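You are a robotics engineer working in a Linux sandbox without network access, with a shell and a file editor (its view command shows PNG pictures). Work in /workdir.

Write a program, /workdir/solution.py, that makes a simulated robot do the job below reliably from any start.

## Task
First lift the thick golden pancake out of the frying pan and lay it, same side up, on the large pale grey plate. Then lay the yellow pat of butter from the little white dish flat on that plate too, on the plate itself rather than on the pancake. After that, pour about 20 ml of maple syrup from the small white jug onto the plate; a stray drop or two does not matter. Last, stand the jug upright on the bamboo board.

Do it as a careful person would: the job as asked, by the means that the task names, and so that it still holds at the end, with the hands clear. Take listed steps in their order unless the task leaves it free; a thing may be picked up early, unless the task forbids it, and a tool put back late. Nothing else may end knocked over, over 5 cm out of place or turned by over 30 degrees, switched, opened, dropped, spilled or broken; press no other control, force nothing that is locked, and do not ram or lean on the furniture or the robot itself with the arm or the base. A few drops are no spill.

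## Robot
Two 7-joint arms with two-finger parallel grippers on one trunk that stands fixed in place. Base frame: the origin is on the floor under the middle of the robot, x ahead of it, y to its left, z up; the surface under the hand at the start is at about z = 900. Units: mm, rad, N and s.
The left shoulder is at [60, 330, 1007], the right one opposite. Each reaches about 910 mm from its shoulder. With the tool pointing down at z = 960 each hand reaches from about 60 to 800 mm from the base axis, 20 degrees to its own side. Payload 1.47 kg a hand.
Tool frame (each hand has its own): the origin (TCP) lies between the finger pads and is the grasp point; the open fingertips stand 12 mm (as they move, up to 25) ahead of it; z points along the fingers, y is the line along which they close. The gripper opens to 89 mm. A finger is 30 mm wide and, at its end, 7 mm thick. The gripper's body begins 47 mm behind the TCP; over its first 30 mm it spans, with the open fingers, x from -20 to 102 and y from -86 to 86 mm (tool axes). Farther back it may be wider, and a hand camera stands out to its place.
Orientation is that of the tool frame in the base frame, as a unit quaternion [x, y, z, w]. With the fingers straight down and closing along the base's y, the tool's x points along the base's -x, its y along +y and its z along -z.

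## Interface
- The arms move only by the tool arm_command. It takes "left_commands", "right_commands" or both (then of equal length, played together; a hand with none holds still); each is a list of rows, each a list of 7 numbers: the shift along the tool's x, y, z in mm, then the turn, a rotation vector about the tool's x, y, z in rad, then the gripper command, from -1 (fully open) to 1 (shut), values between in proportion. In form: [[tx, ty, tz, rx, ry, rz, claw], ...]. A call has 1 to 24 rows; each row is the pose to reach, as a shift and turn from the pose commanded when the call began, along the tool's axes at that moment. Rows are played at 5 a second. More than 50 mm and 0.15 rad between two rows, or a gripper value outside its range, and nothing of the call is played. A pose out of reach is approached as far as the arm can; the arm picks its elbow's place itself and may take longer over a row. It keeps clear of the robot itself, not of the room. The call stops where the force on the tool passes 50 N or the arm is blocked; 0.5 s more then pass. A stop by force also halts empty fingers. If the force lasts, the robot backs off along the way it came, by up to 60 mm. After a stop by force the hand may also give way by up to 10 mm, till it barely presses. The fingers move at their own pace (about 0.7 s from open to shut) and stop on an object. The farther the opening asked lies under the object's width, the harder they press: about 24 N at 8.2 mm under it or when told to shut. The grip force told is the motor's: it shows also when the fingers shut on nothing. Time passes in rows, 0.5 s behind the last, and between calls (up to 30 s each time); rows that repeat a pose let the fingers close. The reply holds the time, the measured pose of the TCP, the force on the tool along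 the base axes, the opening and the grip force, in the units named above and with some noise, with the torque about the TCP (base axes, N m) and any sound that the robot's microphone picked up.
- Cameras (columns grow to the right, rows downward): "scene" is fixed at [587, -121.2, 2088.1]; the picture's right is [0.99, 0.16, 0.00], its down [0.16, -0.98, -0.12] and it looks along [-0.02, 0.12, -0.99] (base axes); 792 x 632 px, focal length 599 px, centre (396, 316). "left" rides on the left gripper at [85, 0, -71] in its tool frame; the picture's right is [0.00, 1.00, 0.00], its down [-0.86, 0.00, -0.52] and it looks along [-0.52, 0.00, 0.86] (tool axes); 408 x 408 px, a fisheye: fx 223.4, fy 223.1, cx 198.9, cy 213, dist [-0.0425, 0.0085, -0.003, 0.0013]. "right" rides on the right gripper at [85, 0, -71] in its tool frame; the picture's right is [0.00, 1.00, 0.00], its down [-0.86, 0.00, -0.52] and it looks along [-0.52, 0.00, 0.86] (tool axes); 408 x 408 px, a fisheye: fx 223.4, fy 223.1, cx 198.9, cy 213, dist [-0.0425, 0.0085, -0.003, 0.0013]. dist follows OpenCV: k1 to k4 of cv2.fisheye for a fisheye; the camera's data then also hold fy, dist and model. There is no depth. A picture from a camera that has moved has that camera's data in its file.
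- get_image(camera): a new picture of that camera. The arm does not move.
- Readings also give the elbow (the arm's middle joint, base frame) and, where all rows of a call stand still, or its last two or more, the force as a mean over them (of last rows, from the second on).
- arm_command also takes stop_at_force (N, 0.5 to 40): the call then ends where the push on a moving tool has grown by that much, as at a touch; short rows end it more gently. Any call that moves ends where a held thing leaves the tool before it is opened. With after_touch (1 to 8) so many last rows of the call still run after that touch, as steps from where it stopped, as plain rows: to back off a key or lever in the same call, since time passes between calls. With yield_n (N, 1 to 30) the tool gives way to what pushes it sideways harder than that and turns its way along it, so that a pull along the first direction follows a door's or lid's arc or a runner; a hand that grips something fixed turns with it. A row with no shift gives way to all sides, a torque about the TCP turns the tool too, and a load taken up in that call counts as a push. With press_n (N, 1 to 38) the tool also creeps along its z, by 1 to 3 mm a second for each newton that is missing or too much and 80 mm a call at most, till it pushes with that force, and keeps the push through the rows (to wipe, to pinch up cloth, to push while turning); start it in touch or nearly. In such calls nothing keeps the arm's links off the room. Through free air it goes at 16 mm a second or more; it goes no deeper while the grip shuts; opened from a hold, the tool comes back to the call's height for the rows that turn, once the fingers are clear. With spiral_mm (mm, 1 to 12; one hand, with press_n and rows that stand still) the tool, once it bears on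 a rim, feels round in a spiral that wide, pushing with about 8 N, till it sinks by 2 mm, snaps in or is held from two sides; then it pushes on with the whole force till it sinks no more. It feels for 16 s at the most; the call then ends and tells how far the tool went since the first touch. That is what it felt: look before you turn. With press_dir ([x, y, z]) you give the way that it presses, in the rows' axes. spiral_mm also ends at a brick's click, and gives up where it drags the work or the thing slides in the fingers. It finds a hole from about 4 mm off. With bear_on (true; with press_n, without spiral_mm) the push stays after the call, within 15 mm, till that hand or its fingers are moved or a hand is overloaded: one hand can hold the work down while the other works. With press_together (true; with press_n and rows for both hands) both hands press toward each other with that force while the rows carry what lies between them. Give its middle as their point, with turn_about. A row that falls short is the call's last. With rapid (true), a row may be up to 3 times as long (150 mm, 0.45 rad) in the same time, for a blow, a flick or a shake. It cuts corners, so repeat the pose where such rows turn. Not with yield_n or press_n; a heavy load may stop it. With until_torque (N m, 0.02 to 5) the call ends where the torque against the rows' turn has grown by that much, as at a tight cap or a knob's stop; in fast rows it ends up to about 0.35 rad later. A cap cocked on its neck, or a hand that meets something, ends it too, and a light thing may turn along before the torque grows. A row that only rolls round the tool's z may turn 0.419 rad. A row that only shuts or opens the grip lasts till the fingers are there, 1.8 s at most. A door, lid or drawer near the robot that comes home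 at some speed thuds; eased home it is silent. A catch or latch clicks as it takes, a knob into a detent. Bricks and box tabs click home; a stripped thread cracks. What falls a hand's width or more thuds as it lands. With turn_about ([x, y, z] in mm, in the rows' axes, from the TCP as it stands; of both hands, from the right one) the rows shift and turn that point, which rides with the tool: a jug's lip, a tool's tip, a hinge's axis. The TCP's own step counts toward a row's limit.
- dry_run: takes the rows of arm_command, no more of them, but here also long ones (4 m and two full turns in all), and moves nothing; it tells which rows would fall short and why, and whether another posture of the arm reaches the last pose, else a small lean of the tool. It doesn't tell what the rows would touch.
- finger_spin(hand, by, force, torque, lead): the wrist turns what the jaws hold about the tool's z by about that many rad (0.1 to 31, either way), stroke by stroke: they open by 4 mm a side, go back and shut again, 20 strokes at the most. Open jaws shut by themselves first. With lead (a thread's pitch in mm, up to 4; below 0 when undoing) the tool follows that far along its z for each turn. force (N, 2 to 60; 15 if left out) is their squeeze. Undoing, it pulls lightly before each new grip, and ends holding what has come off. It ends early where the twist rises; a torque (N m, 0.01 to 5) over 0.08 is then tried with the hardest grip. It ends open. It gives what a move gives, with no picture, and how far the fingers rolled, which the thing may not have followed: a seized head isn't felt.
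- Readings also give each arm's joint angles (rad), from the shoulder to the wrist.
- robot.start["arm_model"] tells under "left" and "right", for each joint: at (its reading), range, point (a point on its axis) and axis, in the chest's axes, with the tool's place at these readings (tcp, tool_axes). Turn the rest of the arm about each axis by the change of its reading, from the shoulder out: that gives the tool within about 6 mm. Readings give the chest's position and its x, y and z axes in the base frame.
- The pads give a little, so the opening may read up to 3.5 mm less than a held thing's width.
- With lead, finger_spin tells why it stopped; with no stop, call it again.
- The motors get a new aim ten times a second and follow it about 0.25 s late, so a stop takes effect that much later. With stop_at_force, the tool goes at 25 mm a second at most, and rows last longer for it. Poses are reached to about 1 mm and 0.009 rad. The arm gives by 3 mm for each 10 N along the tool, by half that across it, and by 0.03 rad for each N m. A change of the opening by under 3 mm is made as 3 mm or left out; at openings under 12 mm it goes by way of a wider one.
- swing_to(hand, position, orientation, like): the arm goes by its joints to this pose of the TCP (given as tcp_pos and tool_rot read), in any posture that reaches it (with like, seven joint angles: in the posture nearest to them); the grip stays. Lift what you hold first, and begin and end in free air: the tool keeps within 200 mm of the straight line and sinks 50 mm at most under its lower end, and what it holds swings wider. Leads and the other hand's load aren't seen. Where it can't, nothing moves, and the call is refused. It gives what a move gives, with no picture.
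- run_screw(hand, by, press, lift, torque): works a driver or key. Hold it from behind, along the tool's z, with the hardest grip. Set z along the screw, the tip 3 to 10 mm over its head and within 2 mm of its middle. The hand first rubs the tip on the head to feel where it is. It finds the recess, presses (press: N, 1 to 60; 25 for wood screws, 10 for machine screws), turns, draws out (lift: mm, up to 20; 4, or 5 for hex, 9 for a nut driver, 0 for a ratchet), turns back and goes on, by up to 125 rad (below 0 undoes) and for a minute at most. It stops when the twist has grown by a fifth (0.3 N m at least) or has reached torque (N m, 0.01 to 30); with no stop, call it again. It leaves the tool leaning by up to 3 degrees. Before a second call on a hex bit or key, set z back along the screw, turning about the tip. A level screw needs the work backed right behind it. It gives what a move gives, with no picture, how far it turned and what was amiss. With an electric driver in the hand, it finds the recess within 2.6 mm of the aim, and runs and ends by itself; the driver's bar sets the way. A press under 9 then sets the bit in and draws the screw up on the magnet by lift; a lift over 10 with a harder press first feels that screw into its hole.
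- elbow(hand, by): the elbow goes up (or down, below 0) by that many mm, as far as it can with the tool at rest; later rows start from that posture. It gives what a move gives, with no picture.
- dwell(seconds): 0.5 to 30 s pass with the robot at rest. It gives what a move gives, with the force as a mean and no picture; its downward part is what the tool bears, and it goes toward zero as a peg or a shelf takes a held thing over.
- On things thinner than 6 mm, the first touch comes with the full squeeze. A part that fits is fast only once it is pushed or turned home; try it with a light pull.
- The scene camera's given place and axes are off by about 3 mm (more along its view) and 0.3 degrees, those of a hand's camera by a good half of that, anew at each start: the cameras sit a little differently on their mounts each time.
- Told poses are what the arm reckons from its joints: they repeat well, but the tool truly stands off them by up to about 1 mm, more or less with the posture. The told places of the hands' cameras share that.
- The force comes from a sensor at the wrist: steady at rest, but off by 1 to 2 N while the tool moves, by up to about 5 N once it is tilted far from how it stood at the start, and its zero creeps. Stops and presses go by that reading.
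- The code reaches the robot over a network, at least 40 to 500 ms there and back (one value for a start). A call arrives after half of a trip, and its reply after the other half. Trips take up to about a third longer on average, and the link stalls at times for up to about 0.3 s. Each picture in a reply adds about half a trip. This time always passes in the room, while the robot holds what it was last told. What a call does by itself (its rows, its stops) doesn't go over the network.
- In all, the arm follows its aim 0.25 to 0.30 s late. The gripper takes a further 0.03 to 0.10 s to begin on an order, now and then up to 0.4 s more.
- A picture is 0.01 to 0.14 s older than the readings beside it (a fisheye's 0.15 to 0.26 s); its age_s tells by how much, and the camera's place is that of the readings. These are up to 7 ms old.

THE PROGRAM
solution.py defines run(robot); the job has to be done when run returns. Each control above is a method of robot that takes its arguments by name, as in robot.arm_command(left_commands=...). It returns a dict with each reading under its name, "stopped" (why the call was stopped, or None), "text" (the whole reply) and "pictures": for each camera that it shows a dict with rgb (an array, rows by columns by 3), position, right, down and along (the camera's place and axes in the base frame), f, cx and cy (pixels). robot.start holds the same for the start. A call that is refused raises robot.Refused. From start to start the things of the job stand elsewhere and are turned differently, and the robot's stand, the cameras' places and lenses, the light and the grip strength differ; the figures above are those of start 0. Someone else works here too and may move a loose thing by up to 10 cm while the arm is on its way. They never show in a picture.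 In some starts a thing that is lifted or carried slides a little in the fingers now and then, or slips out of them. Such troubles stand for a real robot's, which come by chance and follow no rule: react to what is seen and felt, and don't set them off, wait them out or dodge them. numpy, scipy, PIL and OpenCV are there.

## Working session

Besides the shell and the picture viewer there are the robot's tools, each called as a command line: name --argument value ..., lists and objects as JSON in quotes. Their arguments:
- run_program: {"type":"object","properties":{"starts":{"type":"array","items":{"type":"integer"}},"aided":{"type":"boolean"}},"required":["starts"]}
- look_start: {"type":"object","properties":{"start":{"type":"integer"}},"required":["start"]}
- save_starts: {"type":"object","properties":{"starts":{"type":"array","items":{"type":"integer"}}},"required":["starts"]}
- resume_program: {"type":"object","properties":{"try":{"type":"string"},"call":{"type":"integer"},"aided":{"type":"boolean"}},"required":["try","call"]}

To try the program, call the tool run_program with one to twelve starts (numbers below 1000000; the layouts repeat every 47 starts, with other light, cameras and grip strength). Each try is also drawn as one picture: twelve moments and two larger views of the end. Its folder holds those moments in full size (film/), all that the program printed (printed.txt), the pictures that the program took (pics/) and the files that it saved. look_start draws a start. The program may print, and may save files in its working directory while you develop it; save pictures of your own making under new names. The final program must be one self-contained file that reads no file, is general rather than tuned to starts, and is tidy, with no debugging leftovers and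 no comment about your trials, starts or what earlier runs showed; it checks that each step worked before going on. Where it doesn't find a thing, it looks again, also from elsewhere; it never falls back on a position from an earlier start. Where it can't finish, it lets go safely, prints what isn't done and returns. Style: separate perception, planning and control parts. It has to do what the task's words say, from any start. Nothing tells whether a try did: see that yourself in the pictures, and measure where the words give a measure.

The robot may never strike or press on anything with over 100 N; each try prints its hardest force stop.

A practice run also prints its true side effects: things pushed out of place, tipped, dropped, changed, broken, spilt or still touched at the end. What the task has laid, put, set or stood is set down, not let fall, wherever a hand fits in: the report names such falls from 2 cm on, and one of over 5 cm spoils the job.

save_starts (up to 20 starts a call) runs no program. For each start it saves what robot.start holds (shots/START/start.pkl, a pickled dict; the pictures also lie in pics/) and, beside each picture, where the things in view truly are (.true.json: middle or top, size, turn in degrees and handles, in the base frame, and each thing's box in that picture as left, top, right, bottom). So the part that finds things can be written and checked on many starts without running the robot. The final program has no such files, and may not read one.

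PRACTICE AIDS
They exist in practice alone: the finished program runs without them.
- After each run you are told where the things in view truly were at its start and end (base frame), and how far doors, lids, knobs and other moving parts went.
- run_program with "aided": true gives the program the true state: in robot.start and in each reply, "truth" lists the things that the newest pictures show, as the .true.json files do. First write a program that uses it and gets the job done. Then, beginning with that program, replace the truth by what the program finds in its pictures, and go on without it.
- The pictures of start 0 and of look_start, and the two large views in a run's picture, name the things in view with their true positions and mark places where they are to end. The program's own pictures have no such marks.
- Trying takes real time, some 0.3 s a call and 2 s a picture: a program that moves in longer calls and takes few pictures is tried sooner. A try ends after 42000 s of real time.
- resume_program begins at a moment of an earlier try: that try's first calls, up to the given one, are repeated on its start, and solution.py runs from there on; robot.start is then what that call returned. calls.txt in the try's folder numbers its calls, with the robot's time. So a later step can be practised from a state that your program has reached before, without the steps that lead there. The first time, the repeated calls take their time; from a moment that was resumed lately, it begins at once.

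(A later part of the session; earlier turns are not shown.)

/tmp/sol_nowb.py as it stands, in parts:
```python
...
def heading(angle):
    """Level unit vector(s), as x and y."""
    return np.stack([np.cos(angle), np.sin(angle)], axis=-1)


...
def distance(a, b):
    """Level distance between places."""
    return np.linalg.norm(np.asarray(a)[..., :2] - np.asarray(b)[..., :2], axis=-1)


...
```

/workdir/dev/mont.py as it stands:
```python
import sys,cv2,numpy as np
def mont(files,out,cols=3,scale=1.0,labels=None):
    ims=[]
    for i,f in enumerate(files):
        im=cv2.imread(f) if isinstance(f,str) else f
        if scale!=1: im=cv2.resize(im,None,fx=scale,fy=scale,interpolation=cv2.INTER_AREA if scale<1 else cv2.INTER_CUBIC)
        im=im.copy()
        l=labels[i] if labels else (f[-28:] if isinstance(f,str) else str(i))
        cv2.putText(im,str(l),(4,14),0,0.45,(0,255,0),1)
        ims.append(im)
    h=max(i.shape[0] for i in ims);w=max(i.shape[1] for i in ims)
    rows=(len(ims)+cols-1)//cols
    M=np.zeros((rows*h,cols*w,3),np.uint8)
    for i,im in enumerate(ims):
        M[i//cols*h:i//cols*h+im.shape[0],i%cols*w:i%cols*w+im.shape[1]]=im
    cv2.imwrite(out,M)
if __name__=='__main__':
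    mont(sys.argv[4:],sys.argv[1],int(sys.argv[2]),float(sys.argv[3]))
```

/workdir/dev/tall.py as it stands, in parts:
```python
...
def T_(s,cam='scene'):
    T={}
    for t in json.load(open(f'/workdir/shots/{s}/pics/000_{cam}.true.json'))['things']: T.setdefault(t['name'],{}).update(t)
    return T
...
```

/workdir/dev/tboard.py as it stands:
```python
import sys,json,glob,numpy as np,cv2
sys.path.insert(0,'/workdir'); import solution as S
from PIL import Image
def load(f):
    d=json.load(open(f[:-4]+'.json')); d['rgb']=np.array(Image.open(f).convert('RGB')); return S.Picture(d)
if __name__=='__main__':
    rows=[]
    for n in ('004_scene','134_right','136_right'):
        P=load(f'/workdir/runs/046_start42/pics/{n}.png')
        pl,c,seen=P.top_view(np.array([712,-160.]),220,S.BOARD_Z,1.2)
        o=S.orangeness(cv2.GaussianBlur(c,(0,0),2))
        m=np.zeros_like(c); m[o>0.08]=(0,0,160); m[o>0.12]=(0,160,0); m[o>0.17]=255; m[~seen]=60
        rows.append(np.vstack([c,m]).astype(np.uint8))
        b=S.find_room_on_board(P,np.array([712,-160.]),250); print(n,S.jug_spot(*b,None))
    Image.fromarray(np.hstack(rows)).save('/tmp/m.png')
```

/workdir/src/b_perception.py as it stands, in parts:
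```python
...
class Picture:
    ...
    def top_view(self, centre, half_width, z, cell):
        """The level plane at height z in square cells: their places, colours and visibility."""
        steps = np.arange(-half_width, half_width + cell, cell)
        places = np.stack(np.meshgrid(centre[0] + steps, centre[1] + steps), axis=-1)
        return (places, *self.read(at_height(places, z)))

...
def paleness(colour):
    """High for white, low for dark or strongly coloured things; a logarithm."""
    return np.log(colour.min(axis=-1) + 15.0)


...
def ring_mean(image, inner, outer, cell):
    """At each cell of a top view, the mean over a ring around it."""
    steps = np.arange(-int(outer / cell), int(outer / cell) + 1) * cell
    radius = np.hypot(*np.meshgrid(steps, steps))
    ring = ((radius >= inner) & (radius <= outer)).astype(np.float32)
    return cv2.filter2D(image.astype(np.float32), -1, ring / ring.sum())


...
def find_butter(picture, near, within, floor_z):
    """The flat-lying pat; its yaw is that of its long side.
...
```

run_program --starts '[9076,8067,20001,20022,20063,20094,20042,20043,20067,20000,20008,20089]'

```text
start 9076: the program ran to its end; ended at 249 s after 155 calls; force stops 0; side effects: none; picture: runs/054_start9076/film.png
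truly, at the start (base frame, mm): golden pancake middle [749.0, 409.0, 960.0]; serving plate middle [374.0, 106.0, 912.0], turned 0.0 degrees; butter pat middle [370.0, 400.0, 914.0]; syrup jug middle [338.0, -198.0, 940.0], turned -108.0 degrees; bamboo board top [662.0, -110.0, 918.0], turned -90.0 degrees; butter dish middle [370.0, 400.0, 910.0], turned -90.0 degrees
truly, at the end (base frame, mm): golden pancake middle [417.0, 123.0, 922.0]; serving plate middle [374.0, 106.0, 912.0], turned 0.0 degrees; butter pat middle [328.0, 143.0, 912.0]; syrup jug middle [616.0, 77.0, 958.0], turned -145.0 degrees; bamboo board top [662.0, -110.0, 918.0], turned -90.0 degrees; butter dish middle [370.0, 400.0, 910.0], turned -90.0 degrees; back right knob middle [577.0, 495.0, 916.0], turned to 0.0 degrees (shut 0.0, open 160.0); small dark pancake middle [592.0, -478.0, 929.0]; back left knob middle [577.0, 575.0, 916.0], turned to 0.0 degrees (shut 0.0, open 160.0); front right knob middle [577.0, 415.0, 916.0], turned to 0.0 degrees (shut 0.0, open 160.0); oven temperature dial middle [237.0, 365.0, 806.0], turned to 0.0 degrees (shut 0.0, open 260.0)
truly, parts that move: back right knob turns from 0 (shut) to 160 (open) degrees: 0 at the start, 0 to 0 on the way, 0 at the end; back left knob turns from 0 (shut) to 160 (open) degrees: 0 at the start, 0 to 0 on the way, 0 at the end; front right knob turns from 0 (shut) to 160 (open) degrees: 0 at the start, 0 to 0 on the way, 0 at the end; oven temperature dial turns from 0 (shut) to 260 (open) degrees: 0 at the start, 0 to 0 on the way, 0 at the end; front left knob turns from 0 (shut) to 160 (open) degrees: 0 at the start, 0 to 0 on the way, 0 at the end; oven mode dial turns from 0 (shut) to 270 (open) degrees: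 0 at the start, 0 to 0 on the way, 0 at the end; top kitchen unit drawer slides from 0 (shut) to 475 (open) mm: 0 at the start, 0 to 0 on the way, 0 at the end; second kitchen unit drawer slides from 0 (shut) to 475 (open) mm: 0 at the start, 0 to 0 on the way, 0 at the end
Could not pour the syrup at this attempt: the jug is not to be seen
Poured about 20 ml of syrup.
All done.

start 8067: the program ran to its end; ended at 172 s after 116 calls; force stops 0; side effects: none; picture: runs/054_start8067/film.png
truly, at the start (base frame, mm): golden pancake middle [749.0, 409.0, 960.0]; serving plate middle [350.0, 143.0, 912.0], turned -172.0 degrees; butter pat middle [370.0, 400.0, 914.0]; syrup jug middle [340.0, -168.0, 940.0], turned -120.0 degrees; bamboo board top [662.0, -110.0, 918.0], turned -90.0 degrees; butter dish middle [370.0, 400.0, 910.0], turned -90.0 degrees; top kitchen unit drawer middle [497.0, -42.0, 778.0], slid to 0.0 (shut 0.0, open 475.0); bamboo board middle [662.0, -110.0, 909.0], turned -90.0 degrees; oven temperature dial middle [237.0, 365.0, 806.0], turned to 0.0 degrees (shut 0.0, open 260.0); fork middle [650.0, -152.0, 929.0], turned -2.0 degrees
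truly, at the end (base frame, mm): golden pancake middle [391.0, 164.0, 922.0]; serving plate middle [350.0, 143.0, 912.0], turned -172.0 degrees; butter pat middle [305.0, 178.0, 912.0]; syrup jug middle [638.0, -83.0, 958.0], turned -160.0 degrees; bamboo board top [662.0, -110.0, 918.0], turned -90.0 degrees; butter dish middle [370.0, 400.0, 910.0], turned -90.0 degrees; back right knob middle [577.0, 495.0, 916.0], turned to 0.0 degrees (shut 0.0, open 160.0); small dark pancake middle [592.0, -478.0, 929.0]; back left knob middle [577.0, 575.0, 916.0], turned to 0.0 degrees (shut 0.0, open 160.0); front right knob middle [577.0, 415.0, 916.0], turned to 0.0 degrees (shut 0.0, open 160.0)
truly, parts that move: top kitchen unit drawer slides from 0 (shut) to 475 (open) mm: 0 at the start, 0 to 0 on the way, 0 at the end; oven temperature dial turns from 0 (shut) to 260 (open) degrees: 0 at the start, 0 to 0 on the way, 0 at the end; back right knob turns from 0 (shut) to 160 (open) degrees: 0 at the start, 0 to 0 on the way, 0 at the end; back left knob turns from 0 (shut) to 160 (open) degrees: 0 at the start, 0 to 0 on the way, 0 at the end; front right knob turns from 0 (shut) to 160 (open) degrees: 0 at the start, 0 to 0 on the way, 0 at the end; front left knob turns from 0 (shut) to 160 (open) degrees: 0 at the start, 0 to 0 on the way, 0 at the end; oven mode dial turns from 0 (shut) to 270 (open) degrees: 0 at the start, 0 to 0 on the way, 0 at the end; second kitchen unit drawer slides from 0 (shut) to 475 (open) mm: 0 at the start, 0 to 0 on the way, 0 at the end
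Poured about 22 ml of syrup.
All done.

start 20001: the program ran to its end; ended at 197 s after 136 calls; force stops 0; side effects: none; picture: runs/054_start20001/film.png
truly, at the start (base frame, mm): golden pancake middle [749.0, 309.0, 960.0]; serving plate middle [375.0, 90.0, 912.0], turned 3.0 degrees; butter pat middle [370.0, 300.0, 914.0]; syrup jug middle [382.0, -240.0, 940.0], turned 156.0 degrees; bamboo board top [662.0, -210.0, 918.0], turned -90.0 degrees; butter dish middle [370.0, 300.0, 910.0], turned -90.0 degrees; front right knob middle [577.0, 315.0, 916.0], turned to 0.0 degrees (shut 0.0, open 160.0); oven temperature dial middle [237.0, 265.0, 806.0], turned to 0.0 degrees (shut 0.0, open 260.0); bamboo board middle [662.0, -210.0, 909.0], turned -90.0 degrees; back right knob middle [577.0, 395.0, 916.0], turned to 0.0 degrees (shut 0.0, open 160.0); fork middle [650.0, -252.0, 929.0], turned -2.0 degrees; top kitchen unit drawer middle [497.0, -142.0, 778.0], slid to 0.0 (shut 0.0, open 475.0); spoon middle [650.0, -295.0, 927.0], turned 1.0 degrees
truly, at the end (base frame, mm): golden pancake middle [416.0, 106.0, 922.0]; serving plate middle [375.0, 90.0, 912.0], turned 3.0 degrees; butter pat middle [330.0, 127.0, 912.0]; syrup jug middle [651.0, -154.0, 958.0], turned -166.0 degrees; bamboo board top [662.0, -210.0, 918.0], turned -90.0 degrees; butter dish middle [370.0, 300.0, 910.0], turned -90.0 degrees; back left knob middle [577.0, 475.0, 916.0], turned to 0.0 degrees (shut 0.0, open 160.0); front left knob middle [577.0, 555.0, 916.0], turned to 0.0 degrees (shut 0.0, open 160.0); small dark pancake middle [592.0, -578.0, 929.0]; back right knob middle [577.0, 395.0, 916.0], turned to 0.0 degrees (shut 0.0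, open 160.0); front right knob middle [577.0, 315.0, 916.0], turned to 0.0 degrees (shut 0.0, open 160.0)
truly, parts that move: front right knob turns from 0 (shut) to 160 (open) degrees: 0 at the start, 0 to 0 on the way, 0 at the end; oven temperature dial turns from 0 (shut) to 260 (open) degrees: 0 at the start, 0 to 0 on the way, 0 at the end; back right knob turns from 0 (shut) to 160 (open) degrees: 0 at the start, 0 to 0 on the way, 0 at the end; top kitchen unit drawer slides from 0 (shut) to 475 (open) mm: 0 at the start, 0 to 0 on the way, 0 at the end; back left knob turns from 0 (shut) to 160 (open) degrees: 0 at the start, 0 to 0 on the way, 0 at the end; front left knob turns from 0 (shut) to 160 (open) degrees: 0 at the start, 0 to 0 on the way, 0 at the end; oven mode dial turns from 0 (shut) to 270 (open) degrees: 0 at the start, 0 to 0 on the way, 0 at the end
Poured about 20 ml of syrup.
All done.

start 20022: the program ran to its end; ended at 185 s after 116 calls; force stops 0; side effects: none; picture: runs/054_start20022/film.png
truly, at the start (base frame, mm): golden pancake middle [749.0, 359.0, 960.0]; serving plate middle [374.0, 162.0, 912.0], turned 180.0 degrees; butter pat middle [370.0, 350.0, 914.0]; syrup jug middle [439.0, -214.0, 940.0], turned -90.0 degrees; bamboo board top [662.0, -160.0, 918.0], turned -90.0 degrees; butter dish middle [370.0, 350.0, 910.0], turned -90.0 degrees
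truly, at the end (base frame, mm): golden pancake middle [415.0, 179.0, 922.0]; serving plate middle [374.0, 162.0, 912.0], turned 180.0 degrees; butter pat middle [332.0, 201.0, 912.0]; syrup jug middle [660.0, -126.0, 958.0], turned -162.0 degrees; bamboo board top [662.0, -160.0, 918.0], turned -90.0 degrees; butter dish middle [370.0, 350.0, 910.0], turned -90.0 degrees; back left knob middle [577.0, 525.0, 916.0], turned to 0.0 degrees (shut 0.0, open 160.0); small dark pancake middle [592.0, -528.0, 929.0]; back right knob middle [577.0, 445.0, 916.0], turned to 0.0 degrees (shut 0.0, open 160.0); front left knob middle [577.0, 605.0, 916.0], turned to 0.0 degrees (shut 0.0, open 160.0); front right knob middle [577.0, 365.0, 916.0], turned to 0.0 degrees (shut 0.0, open 160.0); oven temperature dial middle [237.0, 315.0, 806.0], turned to 0.0 degrees (shut 0.0, open 260.0)
truly, parts that move: back left knob turns from 0 (shut) to 160 (open) degrees: 0 at the start, 0 to 0 on the way, 0 at the end; back right knob turns from 0 (shut) to 160 (open) degrees: 0 at the start, 0 to 0 on the way, 0 at the end; front left knob turns from 0 (shut) to 160 (open) degrees: 0 at the start, 0 to 0 on the way, 0 at the end; front right knob turns from 0 (shut) to 160 (open) degrees: 0 at the start, 0 to 0 on the way, 0 at the end; oven mode dial turns from 0 (shut) to 270 (open) degrees: 0 at the start, 0 to 0 on the way, 0 at the end; oven temperature dial turns from 0 (shut) to 260 (open) degrees: 0 at the start, 0 to 0 on the way, 0 at the end; top kitchen unit drawer slides from 0 (shut) to 475 (open) mm: 0 at the start, 0 to 0 on the way, 0 at the end; second kitchen unit drawer slides from 0 (shut) to 475 (open) mm: 0 at the start, 0 to 0 on the way, 0 at the end
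Poured about 20 ml of syrup.
All done.

start 20063: the program ran to its end; ended at 192 s after 114 calls; force stops 0; side effects: none; picture: runs/054_start20063/film.png
truly, at the start (base frame, mm): golden pancake middle [749.0, 409.0, 960.0]; serving plate middle [354.0, 159.0, 912.0], turned 90.0 degrees; butter pat middle [370.0, 400.0, 914.0]; syrup jug middle [365.0, -92.0, 940.0], turned 26.0 degrees; bamboo board top [662.0, -110.0, 918.0], turned -90.0 degrees; butter dish middle [370.0, 400.0, 910.0], turned -90.0 degrees; oven temperature dial middle [237.0, 365.0, 806.0], turned to 0.0 degrees (shut 0.0, open 260.0); front right knob middle [577.0, 415.0, 916.0], turned to 0.0 degrees (shut 0.0, open 160.0)
truly, at the end (base frame, mm): golden pancake middle [398.0, 178.0, 923.0]; serving plate middle [354.0, 159.0, 912.0], turned 90.0 degrees; butter pat middle [310.0, 198.0, 912.0]; syrup jug middle [663.0, -79.0, 958.0], turned -145.0 degrees; bamboo board top [662.0, -110.0, 918.0], turned -90.0 degrees; butter dish middle [370.0, 400.0, 910.0], turned -90.0 degrees; back right knob middle [577.0, 495.0, 916.0], turned to 0.0 degrees (shut 0.0, open 160.0); small dark pancake middle [592.0, -478.0, 929.0]; back left knob middle [577.0, 575.0, 916.0], turned to 0.0 degrees (shut 0.0, open 160.0); front right knob middle [577.0, 415.0, 916.0], turned to 0.0 degrees (shut 0.0, open 160.0); oven temperature dial middle [237.0, 365.0, 806.0], turned to 0.0 degrees (shut 0.0, open 260.0); front left knob middle [577.0, 655.0, 916.0], turned to 0.0 degrees (shut 0.0, open 160.0); oven mode dial middle [237.0, 705.0, 806.0], turned to 0.0 degrees (shut 0.0, open 270.0)
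truly, parts that move: oven temperature dial turns from 0 (shut) to 260 (open) degrees: 0 at the start, 0 to 0 on the way, 0 at the end; front right knob turns from 0 (shut) to 160 (open) degrees: 0 at the start, 0 to 0 on the way, 0 at the end; back right knob turns from 0 (shut) to 160 (open) degrees: 0 at the start, 0 to 0 on the way, 0 at the end; back left knob turns from 0 (shut) to 160 (open) degrees: 0 at the start, 0 to 0 on the way, 0 at the end; front left knob turns from 0 (shut) to 160 (open) degrees: 0 at the start, 0 to 0 on the way, 0 at the end; oven mode dial turns from 0 (shut) to 270 (open) degrees: 0 at the start, 0 to 0 on the way, 0 at the end; top kitchen unit drawer slides from 0 (shut) to 475 (open) mm: 0 at the start, 0 to 0 on the way, 0 at the end; second kitchen unit drawer slides from 0 (shut) to 475 (open) mm: 0 at the start, 0 to 0 on the way, 0 at the end
Poured about 19 ml of syrup.
All done.

start 20094: the program ran to its end; ended at 170 s after 114 calls; force stops 0; side effects: none; picture: runs/054_start20094/film.png
truly, at the start (base frame, mm): golden pancake middle [799.0, 359.0, 960.0]; serving plate middle [440.0, 150.0, 912.0], turned -90.0 degrees; butter pat middle [420.0, 350.0, 914.0]; syrup jug middle [499.0, -152.0, 940.0], turned 29.0 degrees; bamboo board top [712.0, -160.0, 918.0], turned -90.0 degrees; butter dish middle [420.0, 350.0, 910.0], turned -90.0 degrees; oven temperature dial middle [287.0, 315.0, 806.0], turned to 0.0 degrees (shut 0.0, open 260.0); front right knob middle [627.0, 365.0, 916.0], turned to 0.0 degrees (shut 0.0, open 160.0)
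truly, at the end (base frame, mm): golden pancake middle [482.0, 166.0, 922.0]; serving plate middle [440.0, 150.0, 912.0], turned -90.0 degrees; butter pat middle [401.0, 191.0, 912.0]; syrup jug middle [696.0, -131.0, 958.0], turned -171.0 degrees; bamboo board top [712.0, -160.0, 918.0], turned -90.0 degrees; butter dish middle [420.0, 350.0, 910.0], turned -90.0 degrees; oven mode dial middle [287.0, 655.0, 806.0], turned to 0.0 degrees (shut 0.0, open 270.0); back left knob middle [627.0, 525.0, 916.0], turned to 0.0 degrees (shut 0.0, open 160.0); oven temperature dial middle [287.0, 315.0, 806.0], turned to 0.0 degrees (shut 0.0, open 260.0); small dark pancake middle [642.0, -528.0, 929.0]; back right knob middle [627.0, 445.0, 916.0], turned to 0.0 degrees (shut 0.0, open 160.0); front left knob middle [627.0, 605.0, 916.0], turned to 0.0 degrees (shut 0.0, open 160.0)
truly, parts that move: oven temperature dial turns from 0 (shut) to 260 (open) degrees: 0 at the start, 0 to 0 on the way, 0 at the end; front right knob turns from 0 (shut) to 160 (open) degrees: 0 at the start, 0 to 0 on the way, 0 at the end; oven mode dial turns from 0 (shut) to 270 (open) degrees: 0 at the start, 0 to 0 on the way, 0 at the end; back left knob turns from 0 (shut) to 160 (open) degrees: 0 at the start, 0 to 0 on the way, 0 at the end; back right knob turns from 0 (shut) to 160 (open) degrees: 0 at the start, 0 to 0 on the way, 0 at the end; front left knob turns from 0 (shut) to 160 (open) degrees: 0 at the start, 0 to 0 on the way, 0 at the end; top kitchen unit drawer slides from 0 (shut) to 475 (open) mm: 0 at the start, 0 to 0 on the way, 0 at the end; second kitchen unit drawer slides from 0 (shut) to 475 (open) mm: 0 at the start, 0 to 0 on the way, 0 at the end
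Poured about 21 ml of syrup.
All done.

start 20042: the program ran to its end; ended at 164 s after 122 calls; force stops 0; side effects: none; picture: runs/054_start20042/film.png
truly, at the start (base frame, mm): golden pancake middle [749.0, 309.0, 960.0]; serving plate middle [390.0, 100.0, 912.0], turned -90.0 degrees; butter pat middle [370.0, 300.0, 914.0]; syrup jug middle [340.0, -165.0, 940.0], turned -32.0 degrees; bamboo board top [662.0, -210.0, 918.0], turned -90.0 degrees; butter dish middle [370.0, 300.0, 910.0], turned -90.0 degrees; top kitchen unit drawer middle [497.0, -142.0, 778.0], slid to 0.0 (shut 0.0, open 475.0)
truly, at the end (base frame, mm): golden pancake middle [433.0, 119.0, 922.0]; serving plate middle [390.0, 100.0, 912.0], turned -90.0 degrees; butter pat middle [348.0, 138.0, 912.0]; syrup jug middle [340.0, -165.0, 940.0], turned -32.0 degrees; bamboo board top [662.0, -210.0, 918.0], turned -90.0 degrees; butter dish middle [370.0, 300.0, 910.0], turned -90.0 degrees; back left knob middle [577.0, 475.0, 916.0], turned to 0.0 degrees (shut 0.0, open 160.0); front left knob middle [577.0, 555.0, 916.0], turned to 0.0 degrees (shut 0.0, open 160.0); small dark pancake middle [592.0, -578.0, 929.0]; back right knob middle [577.0, 395.0, 916.0], turned to 0.0 degrees (shut 0.0, open 160.0); front right knob middle [577.0, 315.0, 916.0], turned to 0.0 degrees (shut 0.0, open 160.0)
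truly, parts that move: top kitchen unit drawer slides from 0 (shut) to 475 (open) mm: 0 at the start, 0 to 0 on the way, 0 at the end; back left knob turns from 0 (shut) to 160 (open) degrees: 0 at the start, 0 to 0 on the way, 0 at the end; front left knob turns from 0 (shut) to 160 (open) degrees: 0 at the start, 0 to 0 on the way, 0 at the end; back right knob turns from 0 (shut) to 160 (open) degrees: 0 at the start, 0 to 0 on the way, 0 at the end; oven mode dial turns from 0 (shut) to 270 (open) degrees: 0 at the start, 0 to 0 on the way, 0 at the end; front right knob turns from 0 (shut) to 160 (open) degrees: 0 at the start, 0 to 0 on the way, 0 at the end; oven temperature dial turns from 0 (shut) to 260 (open) degrees: 0 at the start, 0 to 0 on the way, 0 at the end; second kitchen unit drawer slides from 0 (shut) to 475 (open) mm: 0 at the start, 0 to 0 on the way, 0 at the end
Could not pour the syrup at this attempt: the jug is not to be seen
Could not pour the syrup at this attempt: the jug is not to be seen
Could not pour the syrup at this attempt: the jug is not to be seen
Could not pour the syrup at this attempt: the jug is not to be seen
Could not pour the syrup at this attempt: the jug is not to be seen
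Not done: pour the syrup; stand the jug on the board

start 20043: the program ran to its end; ended at 186 s after 122 calls; force stops 0; side effects: none; picture: runs/054_start20043/film.png
truly, at the start (base frame, mm): golden pancake middle [749.0, 409.0, 960.0]; serving plate middle [359.0, 177.0, 912.0], turned -8.0 degrees; butter pat middle [370.0, 400.0, 914.0]; syrup jug middle [360.0, -214.0, 940.0], turned 174.0 degrees; bamboo board top [662.0, -110.0, 918.0], turned -90.0 degrees; butter dish middle [370.0, 400.0, 910.0], turned -90.0 degrees; front right knob middle [577.0, 415.0, 916.0], turned to 0.0 degrees (shut 0.0, open 160.0); back right knob middle [577.0, 495.0, 916.0], turned to 0.0 degrees (shut 0.0, open 160.0); oven temperature dial middle [237.0, 365.0, 806.0], turned to 0.0 degrees (shut 0.0, open 260.0)
truly, at the end (base frame, mm): golden pancake middle [402.0, 196.0, 922.0]; serving plate middle [359.0, 177.0, 912.0], turned -8.0 degrees; butter pat middle [311.0, 215.0, 912.0]; syrup jug middle [360.0, -214.0, 940.0], turned 174.0 degrees; bamboo board top [662.0, -110.0, 918.0], turned -90.0 degrees; butter dish middle [370.0, 400.0, 910.0], turned -90.0 degrees; back right knob middle [577.0, 495.0, 916.0], turned to 0.0 degrees (shut 0.0, open 160.0); small dark pancake middle [592.0, -478.0, 929.0]; back left knob middle [577.0, 575.0, 916.0], turned to 0.0 degrees (shut 0.0, open 160.0); front right knob middle [577.0, 415.0, 916.0], turned to 0.0 degrees (shut 0.0, open 160.0); oven temperature dial middle [237.0, 365.0, 806.0], turned to 0.0 degrees (shut 0.0, open 260.0); front left knob middle [577.0, 655.0, 916.0], turned to 0.0 degrees (shut 0.0, open 160.0)
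truly, parts that move: front right knob turns from 0 (shut) to 160 (open) degrees: 0 at the start, 0 to 0 on the way, 0 at the end; back right knob turns from 0 (shut) to 160 (open) degrees: 0 at the start, 0 to 0 on the way, 0 at the end; oven temperature dial turns from 0 (shut) to 260 (open) degrees: 0 at the start, 0 to 0 on the way, 0 at the end; back left knob turns from 0 (shut) to 160 (open) degrees: 0 at the start, 0 to 0 on the way, 0 at the end; front left knob turns from 0 (shut) to 160 (open) degrees: 0 at the start, 0 to 0 on the way, 0 at the end; oven mode dial turns from 0 (shut) to 270 (open) degrees: 0 at the start, 0 to 0 on the way, 0 at the end; top kitchen unit drawer slides from 0 (shut) to 475 (open) mm: 0 at the start, 0 to 0 on the way, 0 at the end; second kitchen unit drawer slides from 0 (shut) to 475 (open) mm: 0 at the start, 0 to 0 on the way, 0 at the end
Could not pour the syrup at this attempt: the jug is not to be seen
Could not pour the syrup at this attempt: the jug is not to be seen
Could not pour the syrup at this attempt: the jug is not to be seen
Could not pour the syrup at this attempt: the jug is not to be seen
Could not pour the syrup at this attempt: the jug is not to be seen
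Not done: pour the syrup; stand the jug on the board

start 20067: the program ran to its end; ended at 235 s after 172 calls; force stops 0; side effects: none; picture: runs/054_start20067/film.png
truly, at the start (base frame, mm): golden pancake middle [749.0, 309.0, 960.0]; serving plate middle [365.0, 73.0, 912.0], turned 102.0 degrees; butter pat middle [370.0, 300.0, 914.0]; syrup jug middle [473.0, -327.0, 932.0], turned -143.0 degrees; bamboo board top [662.0, -210.0, 918.0], turned -90.0 degrees; butter dish middle [370.0, 300.0, 910.0], turned -90.0 degrees; front right knob middle [577.0, 315.0, 916.0], turned to 0.0 degrees (shut 0.0, open 160.0)
truly, at the end (base frame, mm): golden pancake middle [407.0, 90.0, 922.0]; serving plate middle [365.0, 73.0, 912.0], turned 102.0 degrees; butter pat middle [326.0, 112.0, 912.0]; syrup jug middle [473.0, -327.0, 932.0], turned -143.0 degrees; bamboo board top [662.0, -210.0, 918.0], turned -90.0 degrees; butter dish middle [370.0, 300.0, 910.0], turned -90.0 degrees; back left knob middle [577.0, 475.0, 916.0], turned to 0.0 degrees (shut 0.0, open 160.0); front left knob middle [577.0, 555.0, 916.0], turned to 0.0 degrees (shut 0.0, open 160.0); small dark pancake middle [592.0, -578.0, 929.0]; back right knob middle [577.0, 395.0, 916.0], turned to 0.0 degrees (shut 0.0, open 160.0); oven mode dial middle [237.0, 605.0, 806.0], turned to 0.0 degrees (shut 0.0, open 270.0); front right knob middle [577.0, 315.0, 916.0], turned to 0.0 degrees (shut 0.0, open 160.0)
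truly, parts that move: front right knob turns from 0 (shut) to 160 (open) degrees: 0 at the start, 0 to 0 on the way, 0 at the end; back left knob turns from 0 (shut) to 160 (open) degrees: 0 at the start, 0 to 0 on the way, 0 at the end; front left knob turns from 0 (shut) to 160 (open) degrees: 0 at the start, 0 to 0 on the way, 0 at the end; back right knob turns from 0 (shut) to 160 (open) degrees: 0 at the start, 0 to 0 on the way, 0 at the end; oven mode dial turns from 0 (shut) to 270 (open) degrees: 0 at the start, 0 to 0 on the way, 0 at the end; oven temperature dial turns from 0 (shut) to 260 (open) degrees: 0 at the start, 0 to 0 on the way, 0 at the end; top kitchen unit drawer slides from 0 (shut) to 475 (open) mm: 0 at the start, 0 to 0 on the way, 0 at the end; second kitchen unit drawer slides from 0 (shut) to 475 (open) mm: 0 at the start, 0 to 0 on the way, 0 at the end
Could not lay the butter on the plate at this attempt: the butter does not lie on the plate
Could not lay the butter on the plate at this attempt: the butter is not to be seen
Could not pour the syrup at this attempt: the jug is not to be seen
Could not pour the syrup at this attempt: the jug is not to be seen
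Could not pour the syrup at this attempt: the jug is not to be seen
Could not pour the syrup at this attempt: the jug is not to be seen
Could not pour the syrup at this attempt: the jug is not to be seen
Not done: pour the syrup; stand the jug on the board

start 20000: the program ran to its end; ended at 237 s after 117 calls; force stops 0; side effects: none; picture: runs/054_start20000/film.png
truly, at the start (base frame, mm): golden pancake middle [799.0, 359.0, 960.0]; serving plate middle [440.0, 150.0, 912.0], turned -90.0 degrees; butter pat middle [420.0, 350.0, 914.0]; syrup jug middle [499.0, -152.0, 940.0], turned 29.0 degrees; bamboo board top [712.0, -160.0, 918.0], turned -90.0 degrees; butter dish middle [420.0, 350.0, 910.0], turned -90.0 degrees; oven temperature dial middle [287.0, 315.0, 806.0], turned to 0.0 degrees (shut 0.0, open 260.0); front right knob middle [627.0, 365.0, 916.0], turned to 0.0 degrees (shut 0.0, open 160.0)
truly, at the end (base frame, mm): golden pancake middle [482.0, 166.0, 922.0]; serving plate middle [440.0, 150.0, 912.0], turned -90.0 degrees; butter pat middle [402.0, 190.0, 912.0]; syrup jug middle [695.0, -122.0, 958.0], turned -173.0 degrees; bamboo board top [712.0, -160.0, 918.0], turned -90.0 degrees; butter dish middle [420.0, 350.0, 910.0], turned -90.0 degrees; oven mode dial middle [287.0, 655.0, 806.0], turned to 0.0 degrees (shut 0.0, open 270.0); oven temperature dial middle [287.0, 315.0, 806.0], turned to 0.0 degrees (shut 0.0, open 260.0); back left knob middle [627.0, 525.0, 916.0], turned to 0.0 degrees (shut 0.0, open 160.0); back right knob middle [627.0, 445.0, 916.0], turned to 0.0 degrees (shut 0.0, open 160.0); small dark pancake middle [642.0, -528.0, 929.0]; front left knob middle [627.0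, 605.0, 916.0], turned to 0.0 degrees (shut 0.0, open 160.0)
truly, parts that move: oven temperature dial turns from 0 (shut) to 260 (open) degrees: 0 at the start, 0 to 0 on the way, 0 at the end; front right knob turns from 0 (shut) to 160 (open) degrees: 0 at the start, 0 to 0 on the way, 0 at the end; oven mode dial turns from 0 (shut) to 270 (open) degrees: 0 at the start, 0 to 0 on the way, 0 at the end; back left knob turns from 0 (shut) to 160 (open) degrees: 0 at the start, 0 to 0 on the way, 0 at the end; back right knob turns from 0 (shut) to 160 (open) degrees: 0 at the start, 0 to 0 on the way, 0 at the end; front left knob turns from 0 (shut) to 160 (open) degrees: 0 at the start, 0 to 0 on the way, 0 at the end; top kitchen unit drawer slides from 0 (shut) to 475 (open) mm: 0 at the start, 0 to 0 on the way, 0 at the end; second kitchen unit drawer slides from 0 (shut) to 475 (open) mm: 0 at the start, 0 to 0 on the way, 0 at the end
Poured about 20 ml of syrup.
All done.

start 20008: the program ran to its end; ended at 193 s after 115 calls; force stops 0; side effects: none; picture: runs/054_start20008/film.png
truly, at the start (base frame, mm): golden pancake middle [749.0, 309.0, 960.0]; serving plate middle [364.0, 82.0, 912.0], turned -2.0 degrees; butter pat middle [370.0, 300.0, 914.0]; syrup jug middle [403.0, -332.0, 940.0], turned -10.0 degrees; bamboo board top [662.0, -210.0, 918.0], turned -90.0 degrees; butter dish middle [370.0, 300.0, 910.0], turned -90.0 degrees; front right knob middle [577.0, 315.0, 916.0], turned to 0.0 degrees (shut 0.0, open 160.0); oven temperature dial middle [237.0, 265.0, 806.0], turned to 0.0 degrees (shut 0.0, open 260.0); back right knob middle [577.0, 395.0, 916.0], turned to 0.0 degrees (shut 0.0, open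 160.0)
truly, at the end (base frame, mm): golden pancake middle [407.0, 98.0, 922.0]; serving plate middle [364.0, 82.0, 912.0], turned -2.0 degrees; butter pat middle [322.0, 121.0, 912.0]; syrup jug middle [642.0, -181.0, 958.0], turned -163.0 degrees; bamboo board top [662.0, -210.0, 918.0], turned -90.0 degrees; butter dish middle [370.0, 300.0, 910.0], turned -90.0 degrees; back left knob middle [577.0, 475.0, 916.0], turned to 0.0 degrees (shut 0.0, open 160.0); front left knob middle [577.0, 555.0, 916.0], turned to 0.0 degrees (shut 0.0, open 160.0); small dark pancake middle [592.0, -578.0, 929.0]; back right knob middle [577.0, 395.0, 916.0], turned to 0.0 degrees (shut 0.0, open 160.0); front right knob middle [577.0, 315.0, 916.0], turned to 0.0 degrees (shut 0.0, open 160.0)
truly, parts that move: front right knob turns from 0 (shut) to 160 (open) degrees: 0 at the start, 0 to 0 on the way, 0 at the end; oven temperature dial turns from 0 (shut) to 260 (open) degrees: 0 at the start, 0 to 0 on the way, 0 at the end; back right knob turns from 0 (shut) to 160 (open) degrees: 0 at the start, 0 to 0 on the way, 0 at the end; back left knob turns from 0 (shut) to 160 (open) degrees: 0 at the start, 0 to 0 on the way, 0 at the end; front left knob turns from 0 (shut) to 160 (open) degrees: 0 at the start, 0 to 0 on the way, 0 at the end; oven mode dial turns from 0 (shut) to 270 (open) degrees: 0 at the start, 0 to 0 on the way, 0 at the end; top kitchen unit drawer slides from 0 (shut) to 475 (open) mm: 0 at the start, 0 to 0 on the way, 0 at the end; second kitchen unit drawer slides from 0 (shut) to 475 (open) mm: 0 at the start, 0 to 0 on the way, 0 at the end
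Poured about 21 ml of syrup.
All done.

start 20089: the program ran to its end; ended at 193 s after 119 calls; force stops 0; side effects: none; picture: runs/054_start20089/film.png
truly, at the start (base frame, mm): golden pancake middle [749.0, 309.0, 960.0]; serving plate middle [390.0, 100.0, 912.0], turned -90.0 degrees; butter pat middle [370.0, 300.0, 914.0]; syrup jug middle [340.0, -165.0, 940.0], turned -32.0 degrees; bamboo board top [662.0, -210.0, 918.0], turned -90.0 degrees; butter dish middle [370.0, 300.0, 910.0], turned -90.0 degrees; front right knob middle [577.0, 315.0, 916.0], turned to 0.0 degrees (shut 0.0, open 160.0)
truly, at the end (base frame, mm): golden pancake middle [433.0, 116.0, 922.0]; serving plate middle [390.0, 100.0, 912.0], turned -90.0 degrees; butter pat middle [350.0, 141.0, 912.0]; syrup jug middle [644.0, -178.0, 958.0], turned -165.0 degrees; bamboo board top [662.0, -210.0, 918.0], turned -90.0 degrees; butter dish middle [370.0, 300.0, 910.0], turned -90.0 degrees; back left knob middle [577.0, 475.0, 916.0], turned to 0.0 degrees (shut 0.0, open 160.0); front left knob middle [577.0, 555.0, 916.0], turned to 0.0 degrees (shut 0.0, open 160.0); small dark pancake middle [592.0, -578.0, 929.0]; back right knob middle [577.0, 395.0, 916.0], turned to 0.0 degrees (shut 0.0, open 160.0); front right knob middle [577.0, 315.0, 916.0], turned to 0.0 degrees (shut 0.0, open 160.0)
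truly, parts that move: front right knob turns from 0 (shut) to 160 (open) degrees: 0 at the start, 0 to 0 on the way, 0 at the end; back left knob turns from 0 (shut) to 160 (open) degrees: 0 at the start, 0 to 0 on the way, 0 at the end; front left knob turns from 0 (shut) to 160 (open) degrees: 0 at the start, 0 to 0 on the way, 0 at the end; back right knob turns from 0 (shut) to 160 (open) degrees: 0 at the start, 0 to 0 on the way, 0 at the end; oven mode dial turns from 0 (shut) to 270 (open) degrees: 0 at the start, 0 to 0 on the way, 0 at the end; oven temperature dial turns from 0 (shut) to 260 (open) degrees: 0 at the start, 0 to 0 on the way, 0 at the end; top kitchen unit drawer slides from 0 (shut) to 475 (open) mm: 0 at the start, 0 to 0 on the way, 0 at the end; second kitchen unit drawer slides from 0 (shut) to 475 (open) mm: 0 at the start, 0 to 0 on the way, 0 at the end
Poured about 20 ml of syrup.
All done.
```

```bash
cd /workdir; grep -h camera_offset runs/054*/log.txt; cat > /tmp/p4.py <<'E'
import sys; sys.path.insert(0,'/workdir/dev')
from tbut import *
J={9076:(338,-198),20042:(340,-165),20043:(360,-214),20067:(473,-327),20001:(382,-240)}
ims=[];L=[]
for s,c in J.items():
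    c=np.array(c,float); d=f'/workdir/runs/054_start{s}/pics/'
    fs=sorted(glob.glob(d+'*_right.png')); fs.sort(key=lambda f:round(float(S.distance(json.load(open(f[:-4]+'.json'))['position'],c))/20))
    P=load(sorted(glob.glob(d+'*_scene.png'))[1]); ims.append(P.top_view(c,100,962,0.5)[1][...,::-1].clip(0,255).astype(np.uint8)); L.append(s)
    ims.append(cv2.imread(fs[0])); L.append(fs[0][-14:])
mont(ims[0::2]+ims[1::2],'/tmp/m.png',5,0.8,L[0::2]+L[1::2])
E
python /tmp/p4.py; python - <<'E'
import json,glob
for f in sorted(glob.glob('/workdir/shots/*/pics/000_scene.true.json')):
    for t in json.load(open(f))['things']:
        if t['name']=='syrup jug' and (abs(t['centre'][2]-940)>1 or '20020' in f): print(f,t)
E
```

```text
    camera_offset [-1.05911239  0.99798936]  0.00s
    camera_offset [1.4610058  0.26303678]  0.00s
    camera_offset [-0.81410435 -0.21150402]  0.00s
    camera_offset [ 0.97383668 -0.63765842]  0.00s
    camera_offset [2.68721557 0.72095617]  0.00s
    camera_offset [ 0.74797959 -0.41792228]  0.00s
    camera_offset [1.93779128 0.18640694]  0.00s
    camera_offset [-0.33245822 -0.93300572]  0.00s
    camera_offset [-0.01934787 -0.00943349]  0.00s
    camera_offset [0.03539773 0.20759809]  0.00s
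    camera_offset [-0.57292933  0.04726638]  0.00s
    camera_offset [ 0.07551788 -0.03799332]  0.00s
    camera_offset [ 4.54464307 -3.04438481]  0.00s
    camera_offset [-0.36113344 -2.97327254]  0.00s
/workdir/shots/20020/pics/000_scene.true.json {'name': 'syrup jug', 'centre': [500.0, -286.0, 940.0], 'size': [92.0, 60.0, 80.0], 'yaw': -44.0, 'tilt': 0, 'foot_top_z': [900.0, 980.0], 'handles': [[531.0, -315.0, 951.0]], 'box': [340, 380, 371, 417]}
/workdir/shots/20067/pics/000_scene.true.json {'name': 'syrup jug', 'centre': [473.0, -327.0, 932.0], 'size': [92.0, 60.0, 80.0], 'yaw': -143.0, 'tilt': 46, 'foot_top_z': [868.0, 996.0], 'handles': [[445.0, -351.0, 910.0]], 'box': [527, 356, 565, 398]}
```

View /tmp/m.png

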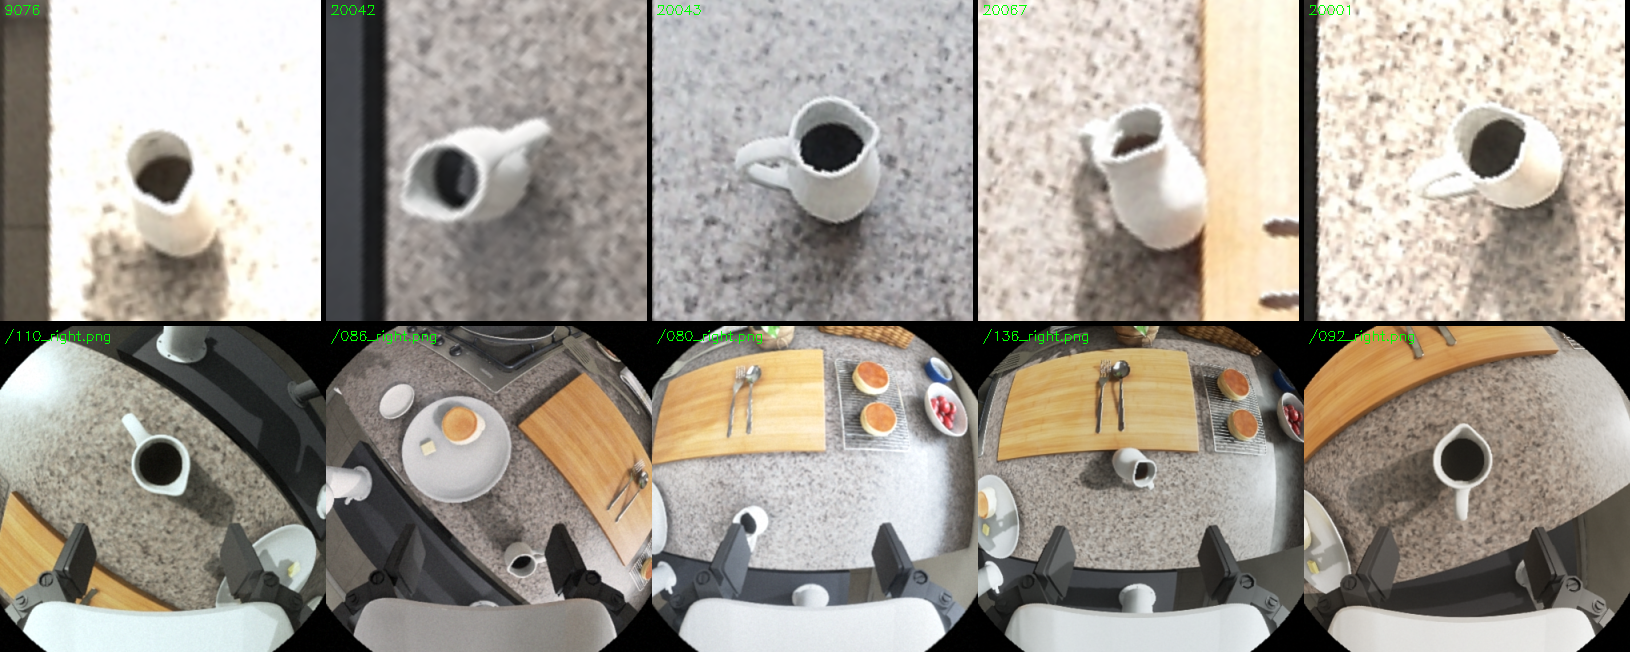

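```bash
cd /workdir; cat > dev/tsyr.py <<'E'
import sys,os; sys.path.insert(0,'/workdir/dev')
from tall import *
from scipy import ndimage
def cand(P,near,within):
    cell=2.0
    places,colour,seen=P.top_view(near,within+50,962,cell); pale=S.paleness(colour)
    sm=S.ring_mean(pale,0,4,cell)
    around=np.min([ndimage.shift(sm,w*26/cell,order=0,mode='nearest') for w in S.heading(np.arange(12)*np.pi/6)],axis=0)
    score=(around-S.ring_mean(pale,0,9,cell))*seen*(S.distance(places,near)<within)
    f=(score==ndimage.maximum_filter(score,11))&(score>0)
    o=np.argsort(-score[f]); return places[f][o],score[f][o]
def one(s):
    T=T_(s); t=T['syrup jug']; c=np.array(t['centre'][:2])+13*S.heading(np.radians(t['yaw'])+np.pi)
    p,q=cand(load(f'/workdir/shots/{s}/pics/000_scene.png'),Rr,520); ok=S.distance(p,c)<20
    return s,(q[ok][0] if ok.any() else 0),q[~ok][0],*p[~ok][0]
if __name__=='__main__':
    R=np.array(Pool().map(one,sorted(int(s) for s in os.listdir('/workdir/shots')))); np.set_printoptions(suppress=True,precision=2,linewidth=150)
    print(np.percentile(R[:,1],[0,2,5,20,50]),np.percentile(R[:,2],[50,80,95,100])); print(R[np.argsort(R[:,1]-R[:,2])[:10]])
    for s,c in {9076:(338,-198),20042:(340,-165),20043:(360,-214),20067:(473,-327),20001:(382,-240)}.items():
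        d=f'/workdir/runs/054_start{s}/pics/'
        for f in sorted(glob.glob(d+'*_scene.png'))[1:2]+sorted(glob.glob(d+'*_right.png'))[1:5]:
            P=load(f); p,q=cand(P,*((Rr,520) if 'scene' in f else (P.position[:2],250)))
            print(s,f[-13:],int(S.distance(P.position,c)),[(int(S.distance(a,c)),round(float(b),2)) for a,b in zip(p[:2],q[:2])])
E
python dev/tsyr.py
```

```text
[0.   0.8  1.16 1.32 1.47] [0.47 0.72 0.96 1.25]
[[20067.       0.       0.8     52.    -242.  ]
 [   13.       0.17     0.65   288.    -122.  ]
 [20062.       0.51     0.59   296.     -62.  ]
 [20081.       1.25     1.16   582.     282.  ]
 [20005.       1.1      0.89   316.     160.  ]
 [   27.       1.5      1.22   630.     292.  ]
 [20002.       1.33     1.04   630.     282.  ]
 [    0.       1.4      1.1    326.     126.  ]
 [   26.       1.3      0.98   578.     282.  ]
 [   23.       1.6      1.25   582.     288.  ]]
9076 004_scene.png 577 [(6, 1.44), (536, 0.71)]
9076 075_right.png 166 [(312, 0.49), (381, 0.36)]
9076 078_right.png 425 [(525, 0.61), (662, 0.34)]
9076 080_right.png 372 [(388, 0.23), (366, 0.22)]
9076 085_right.png 167 [(380, 0.37), (310, 0.35)]
20042 004_scene.png 447 [(28, 1.34), (513, 0.72)]
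20042 078_right.png 192 [(342, 0.38), (403, 0.31)]
20042 081_right.png 433 [(650, 0.29), (548, 0.29)]
20042 083_right.png 355 [(375, 0.32), (344, 0.29)]
20042 086_right.png 159 [(14, 1.53), (174, 0.27)]
20043 004_scene.png 474 [(17, 1.45), (518, 0.44)]
20043 080_right.png 140 [(12, 0.54), (294, 0.31)]
20043 083_right.png 398 [(501, 0.64), (642, 0.6)]
20043 085_right.png 363 [(347, 0.16), (328, 0.15)]
20043 088_right.png 206 [(228, 0.13), (375, 0.11)]
20067 004_scene.png 340 [(352, 0.73), (633, 0.58)]
20067 136_right.png 32 [(11, 1.16), (197, 0.63)]
20067 138_right.png 267 [(513, 0.34), (427, 0.33)]
20067 140_right.png 371 [(535, 0.24), (553, 0.17)]
20067 143_right.png 332 [(87, 0.22), (456, 0.22)]
20001 004_scene.png 459 [(20, 1.27), (355, 0.45)]
20001 090_right.png 105 [(10, 1.17), (282, 0.52)]
20001 092_right.png 11 [(14, 1.26), (194, 0.19)]
20001 095_right.png 12 [(15, 1.26), (191, 0.2)]
20001 104_right.png 266 [(136, 0.52), (434, 0.38)]
```

```bash
cd /workdir; grep -c find_syrup src/b_perception.py; grep -n -E "find_butter|release|inspect_plate" runs/054_start20067/log.txt | sed -n 8,40p | cut -c1-110; python - <<'E'
import sys; sys.path.insert(0,'/workdir/dev')
from tbut import *
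ims=[];L=[]
for f in sorted(glob.glob('/workdir/runs/054_start20067/pics/*_left.png')):
    P=load(f); c=np.array([326,112.])
    if int(f[-12:-9])>55 and S.distance(P.position,c)<70:
        ims.append(P.top_view(c,50,917,0.4)[1][...,::-1].clip(0,255).astype(np.uint8)); L.append(f[-12:-9]+str(S.find_butter(P,c,50,906.) is not None))
mont(ims[:6],'/tmp/m.png',6,1,L)
E
```

```text
0
73:    find_butter 316.0 115.1 906 yaw -37  0.02s
74:51 66.2 glide<release_butter l 319 119 945 Fz 0.1 gap 42.0 0.0 
75:52 69.2 glide<release_butter l 308 126 940 Fz -0.2 gap 13.7 0.0 
76:53 72.5 glide<release_butter l 323 119 946 Fz 1.2 gap 13.2 0.0 
77:54 74.0 release_butter<lay_butter l 325 118 981 Fz -0.9 gap 13.7 0.0 
78:55 75.4 set_gap<release_butter l 325 118 981 Fz -0.4 gap 88.8 0.1 
79:56 78.8 travel<inspect_plate l 334 99 1043 Fz 0.6 gap 88.8 0.1 
82:58 79.8 travel<inspect_plate l 334 99 1043 Fz 0.3 gap 88.8 0.0 
86:    find_butter None  0.07s
101:    find_butter None  0.05s
102:    find_butter None  0.07s
103:    find_butter None  0.08s
111:    find_butter None  0.05s
112:    find_butter None  0.06s
113:    find_butter None  0.07s
120:    find_butter None  0.05s
121:    find_butter None  0.07s
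122:    find_butter None  0.08s
126:    find_butter None  0.03s
127:    find_butter None  0.15s
131:    find_butter None  0.08s
132:    find_butter None  0.14s
136:    find_butter None  0.07s
137:    find_butter None  0.14s
151:    find_butter None  0.05s
152:    find_butter None  0.06s
153:    find_butter None  0.06s
161:    find_butter None  0.05s
162:    find_butter None  0.07s
163:    find_butter None  0.08s
170:    find_butter None  0.05s
171:    find_butter None  0.07s
172:    find_butter None  0.07s
```

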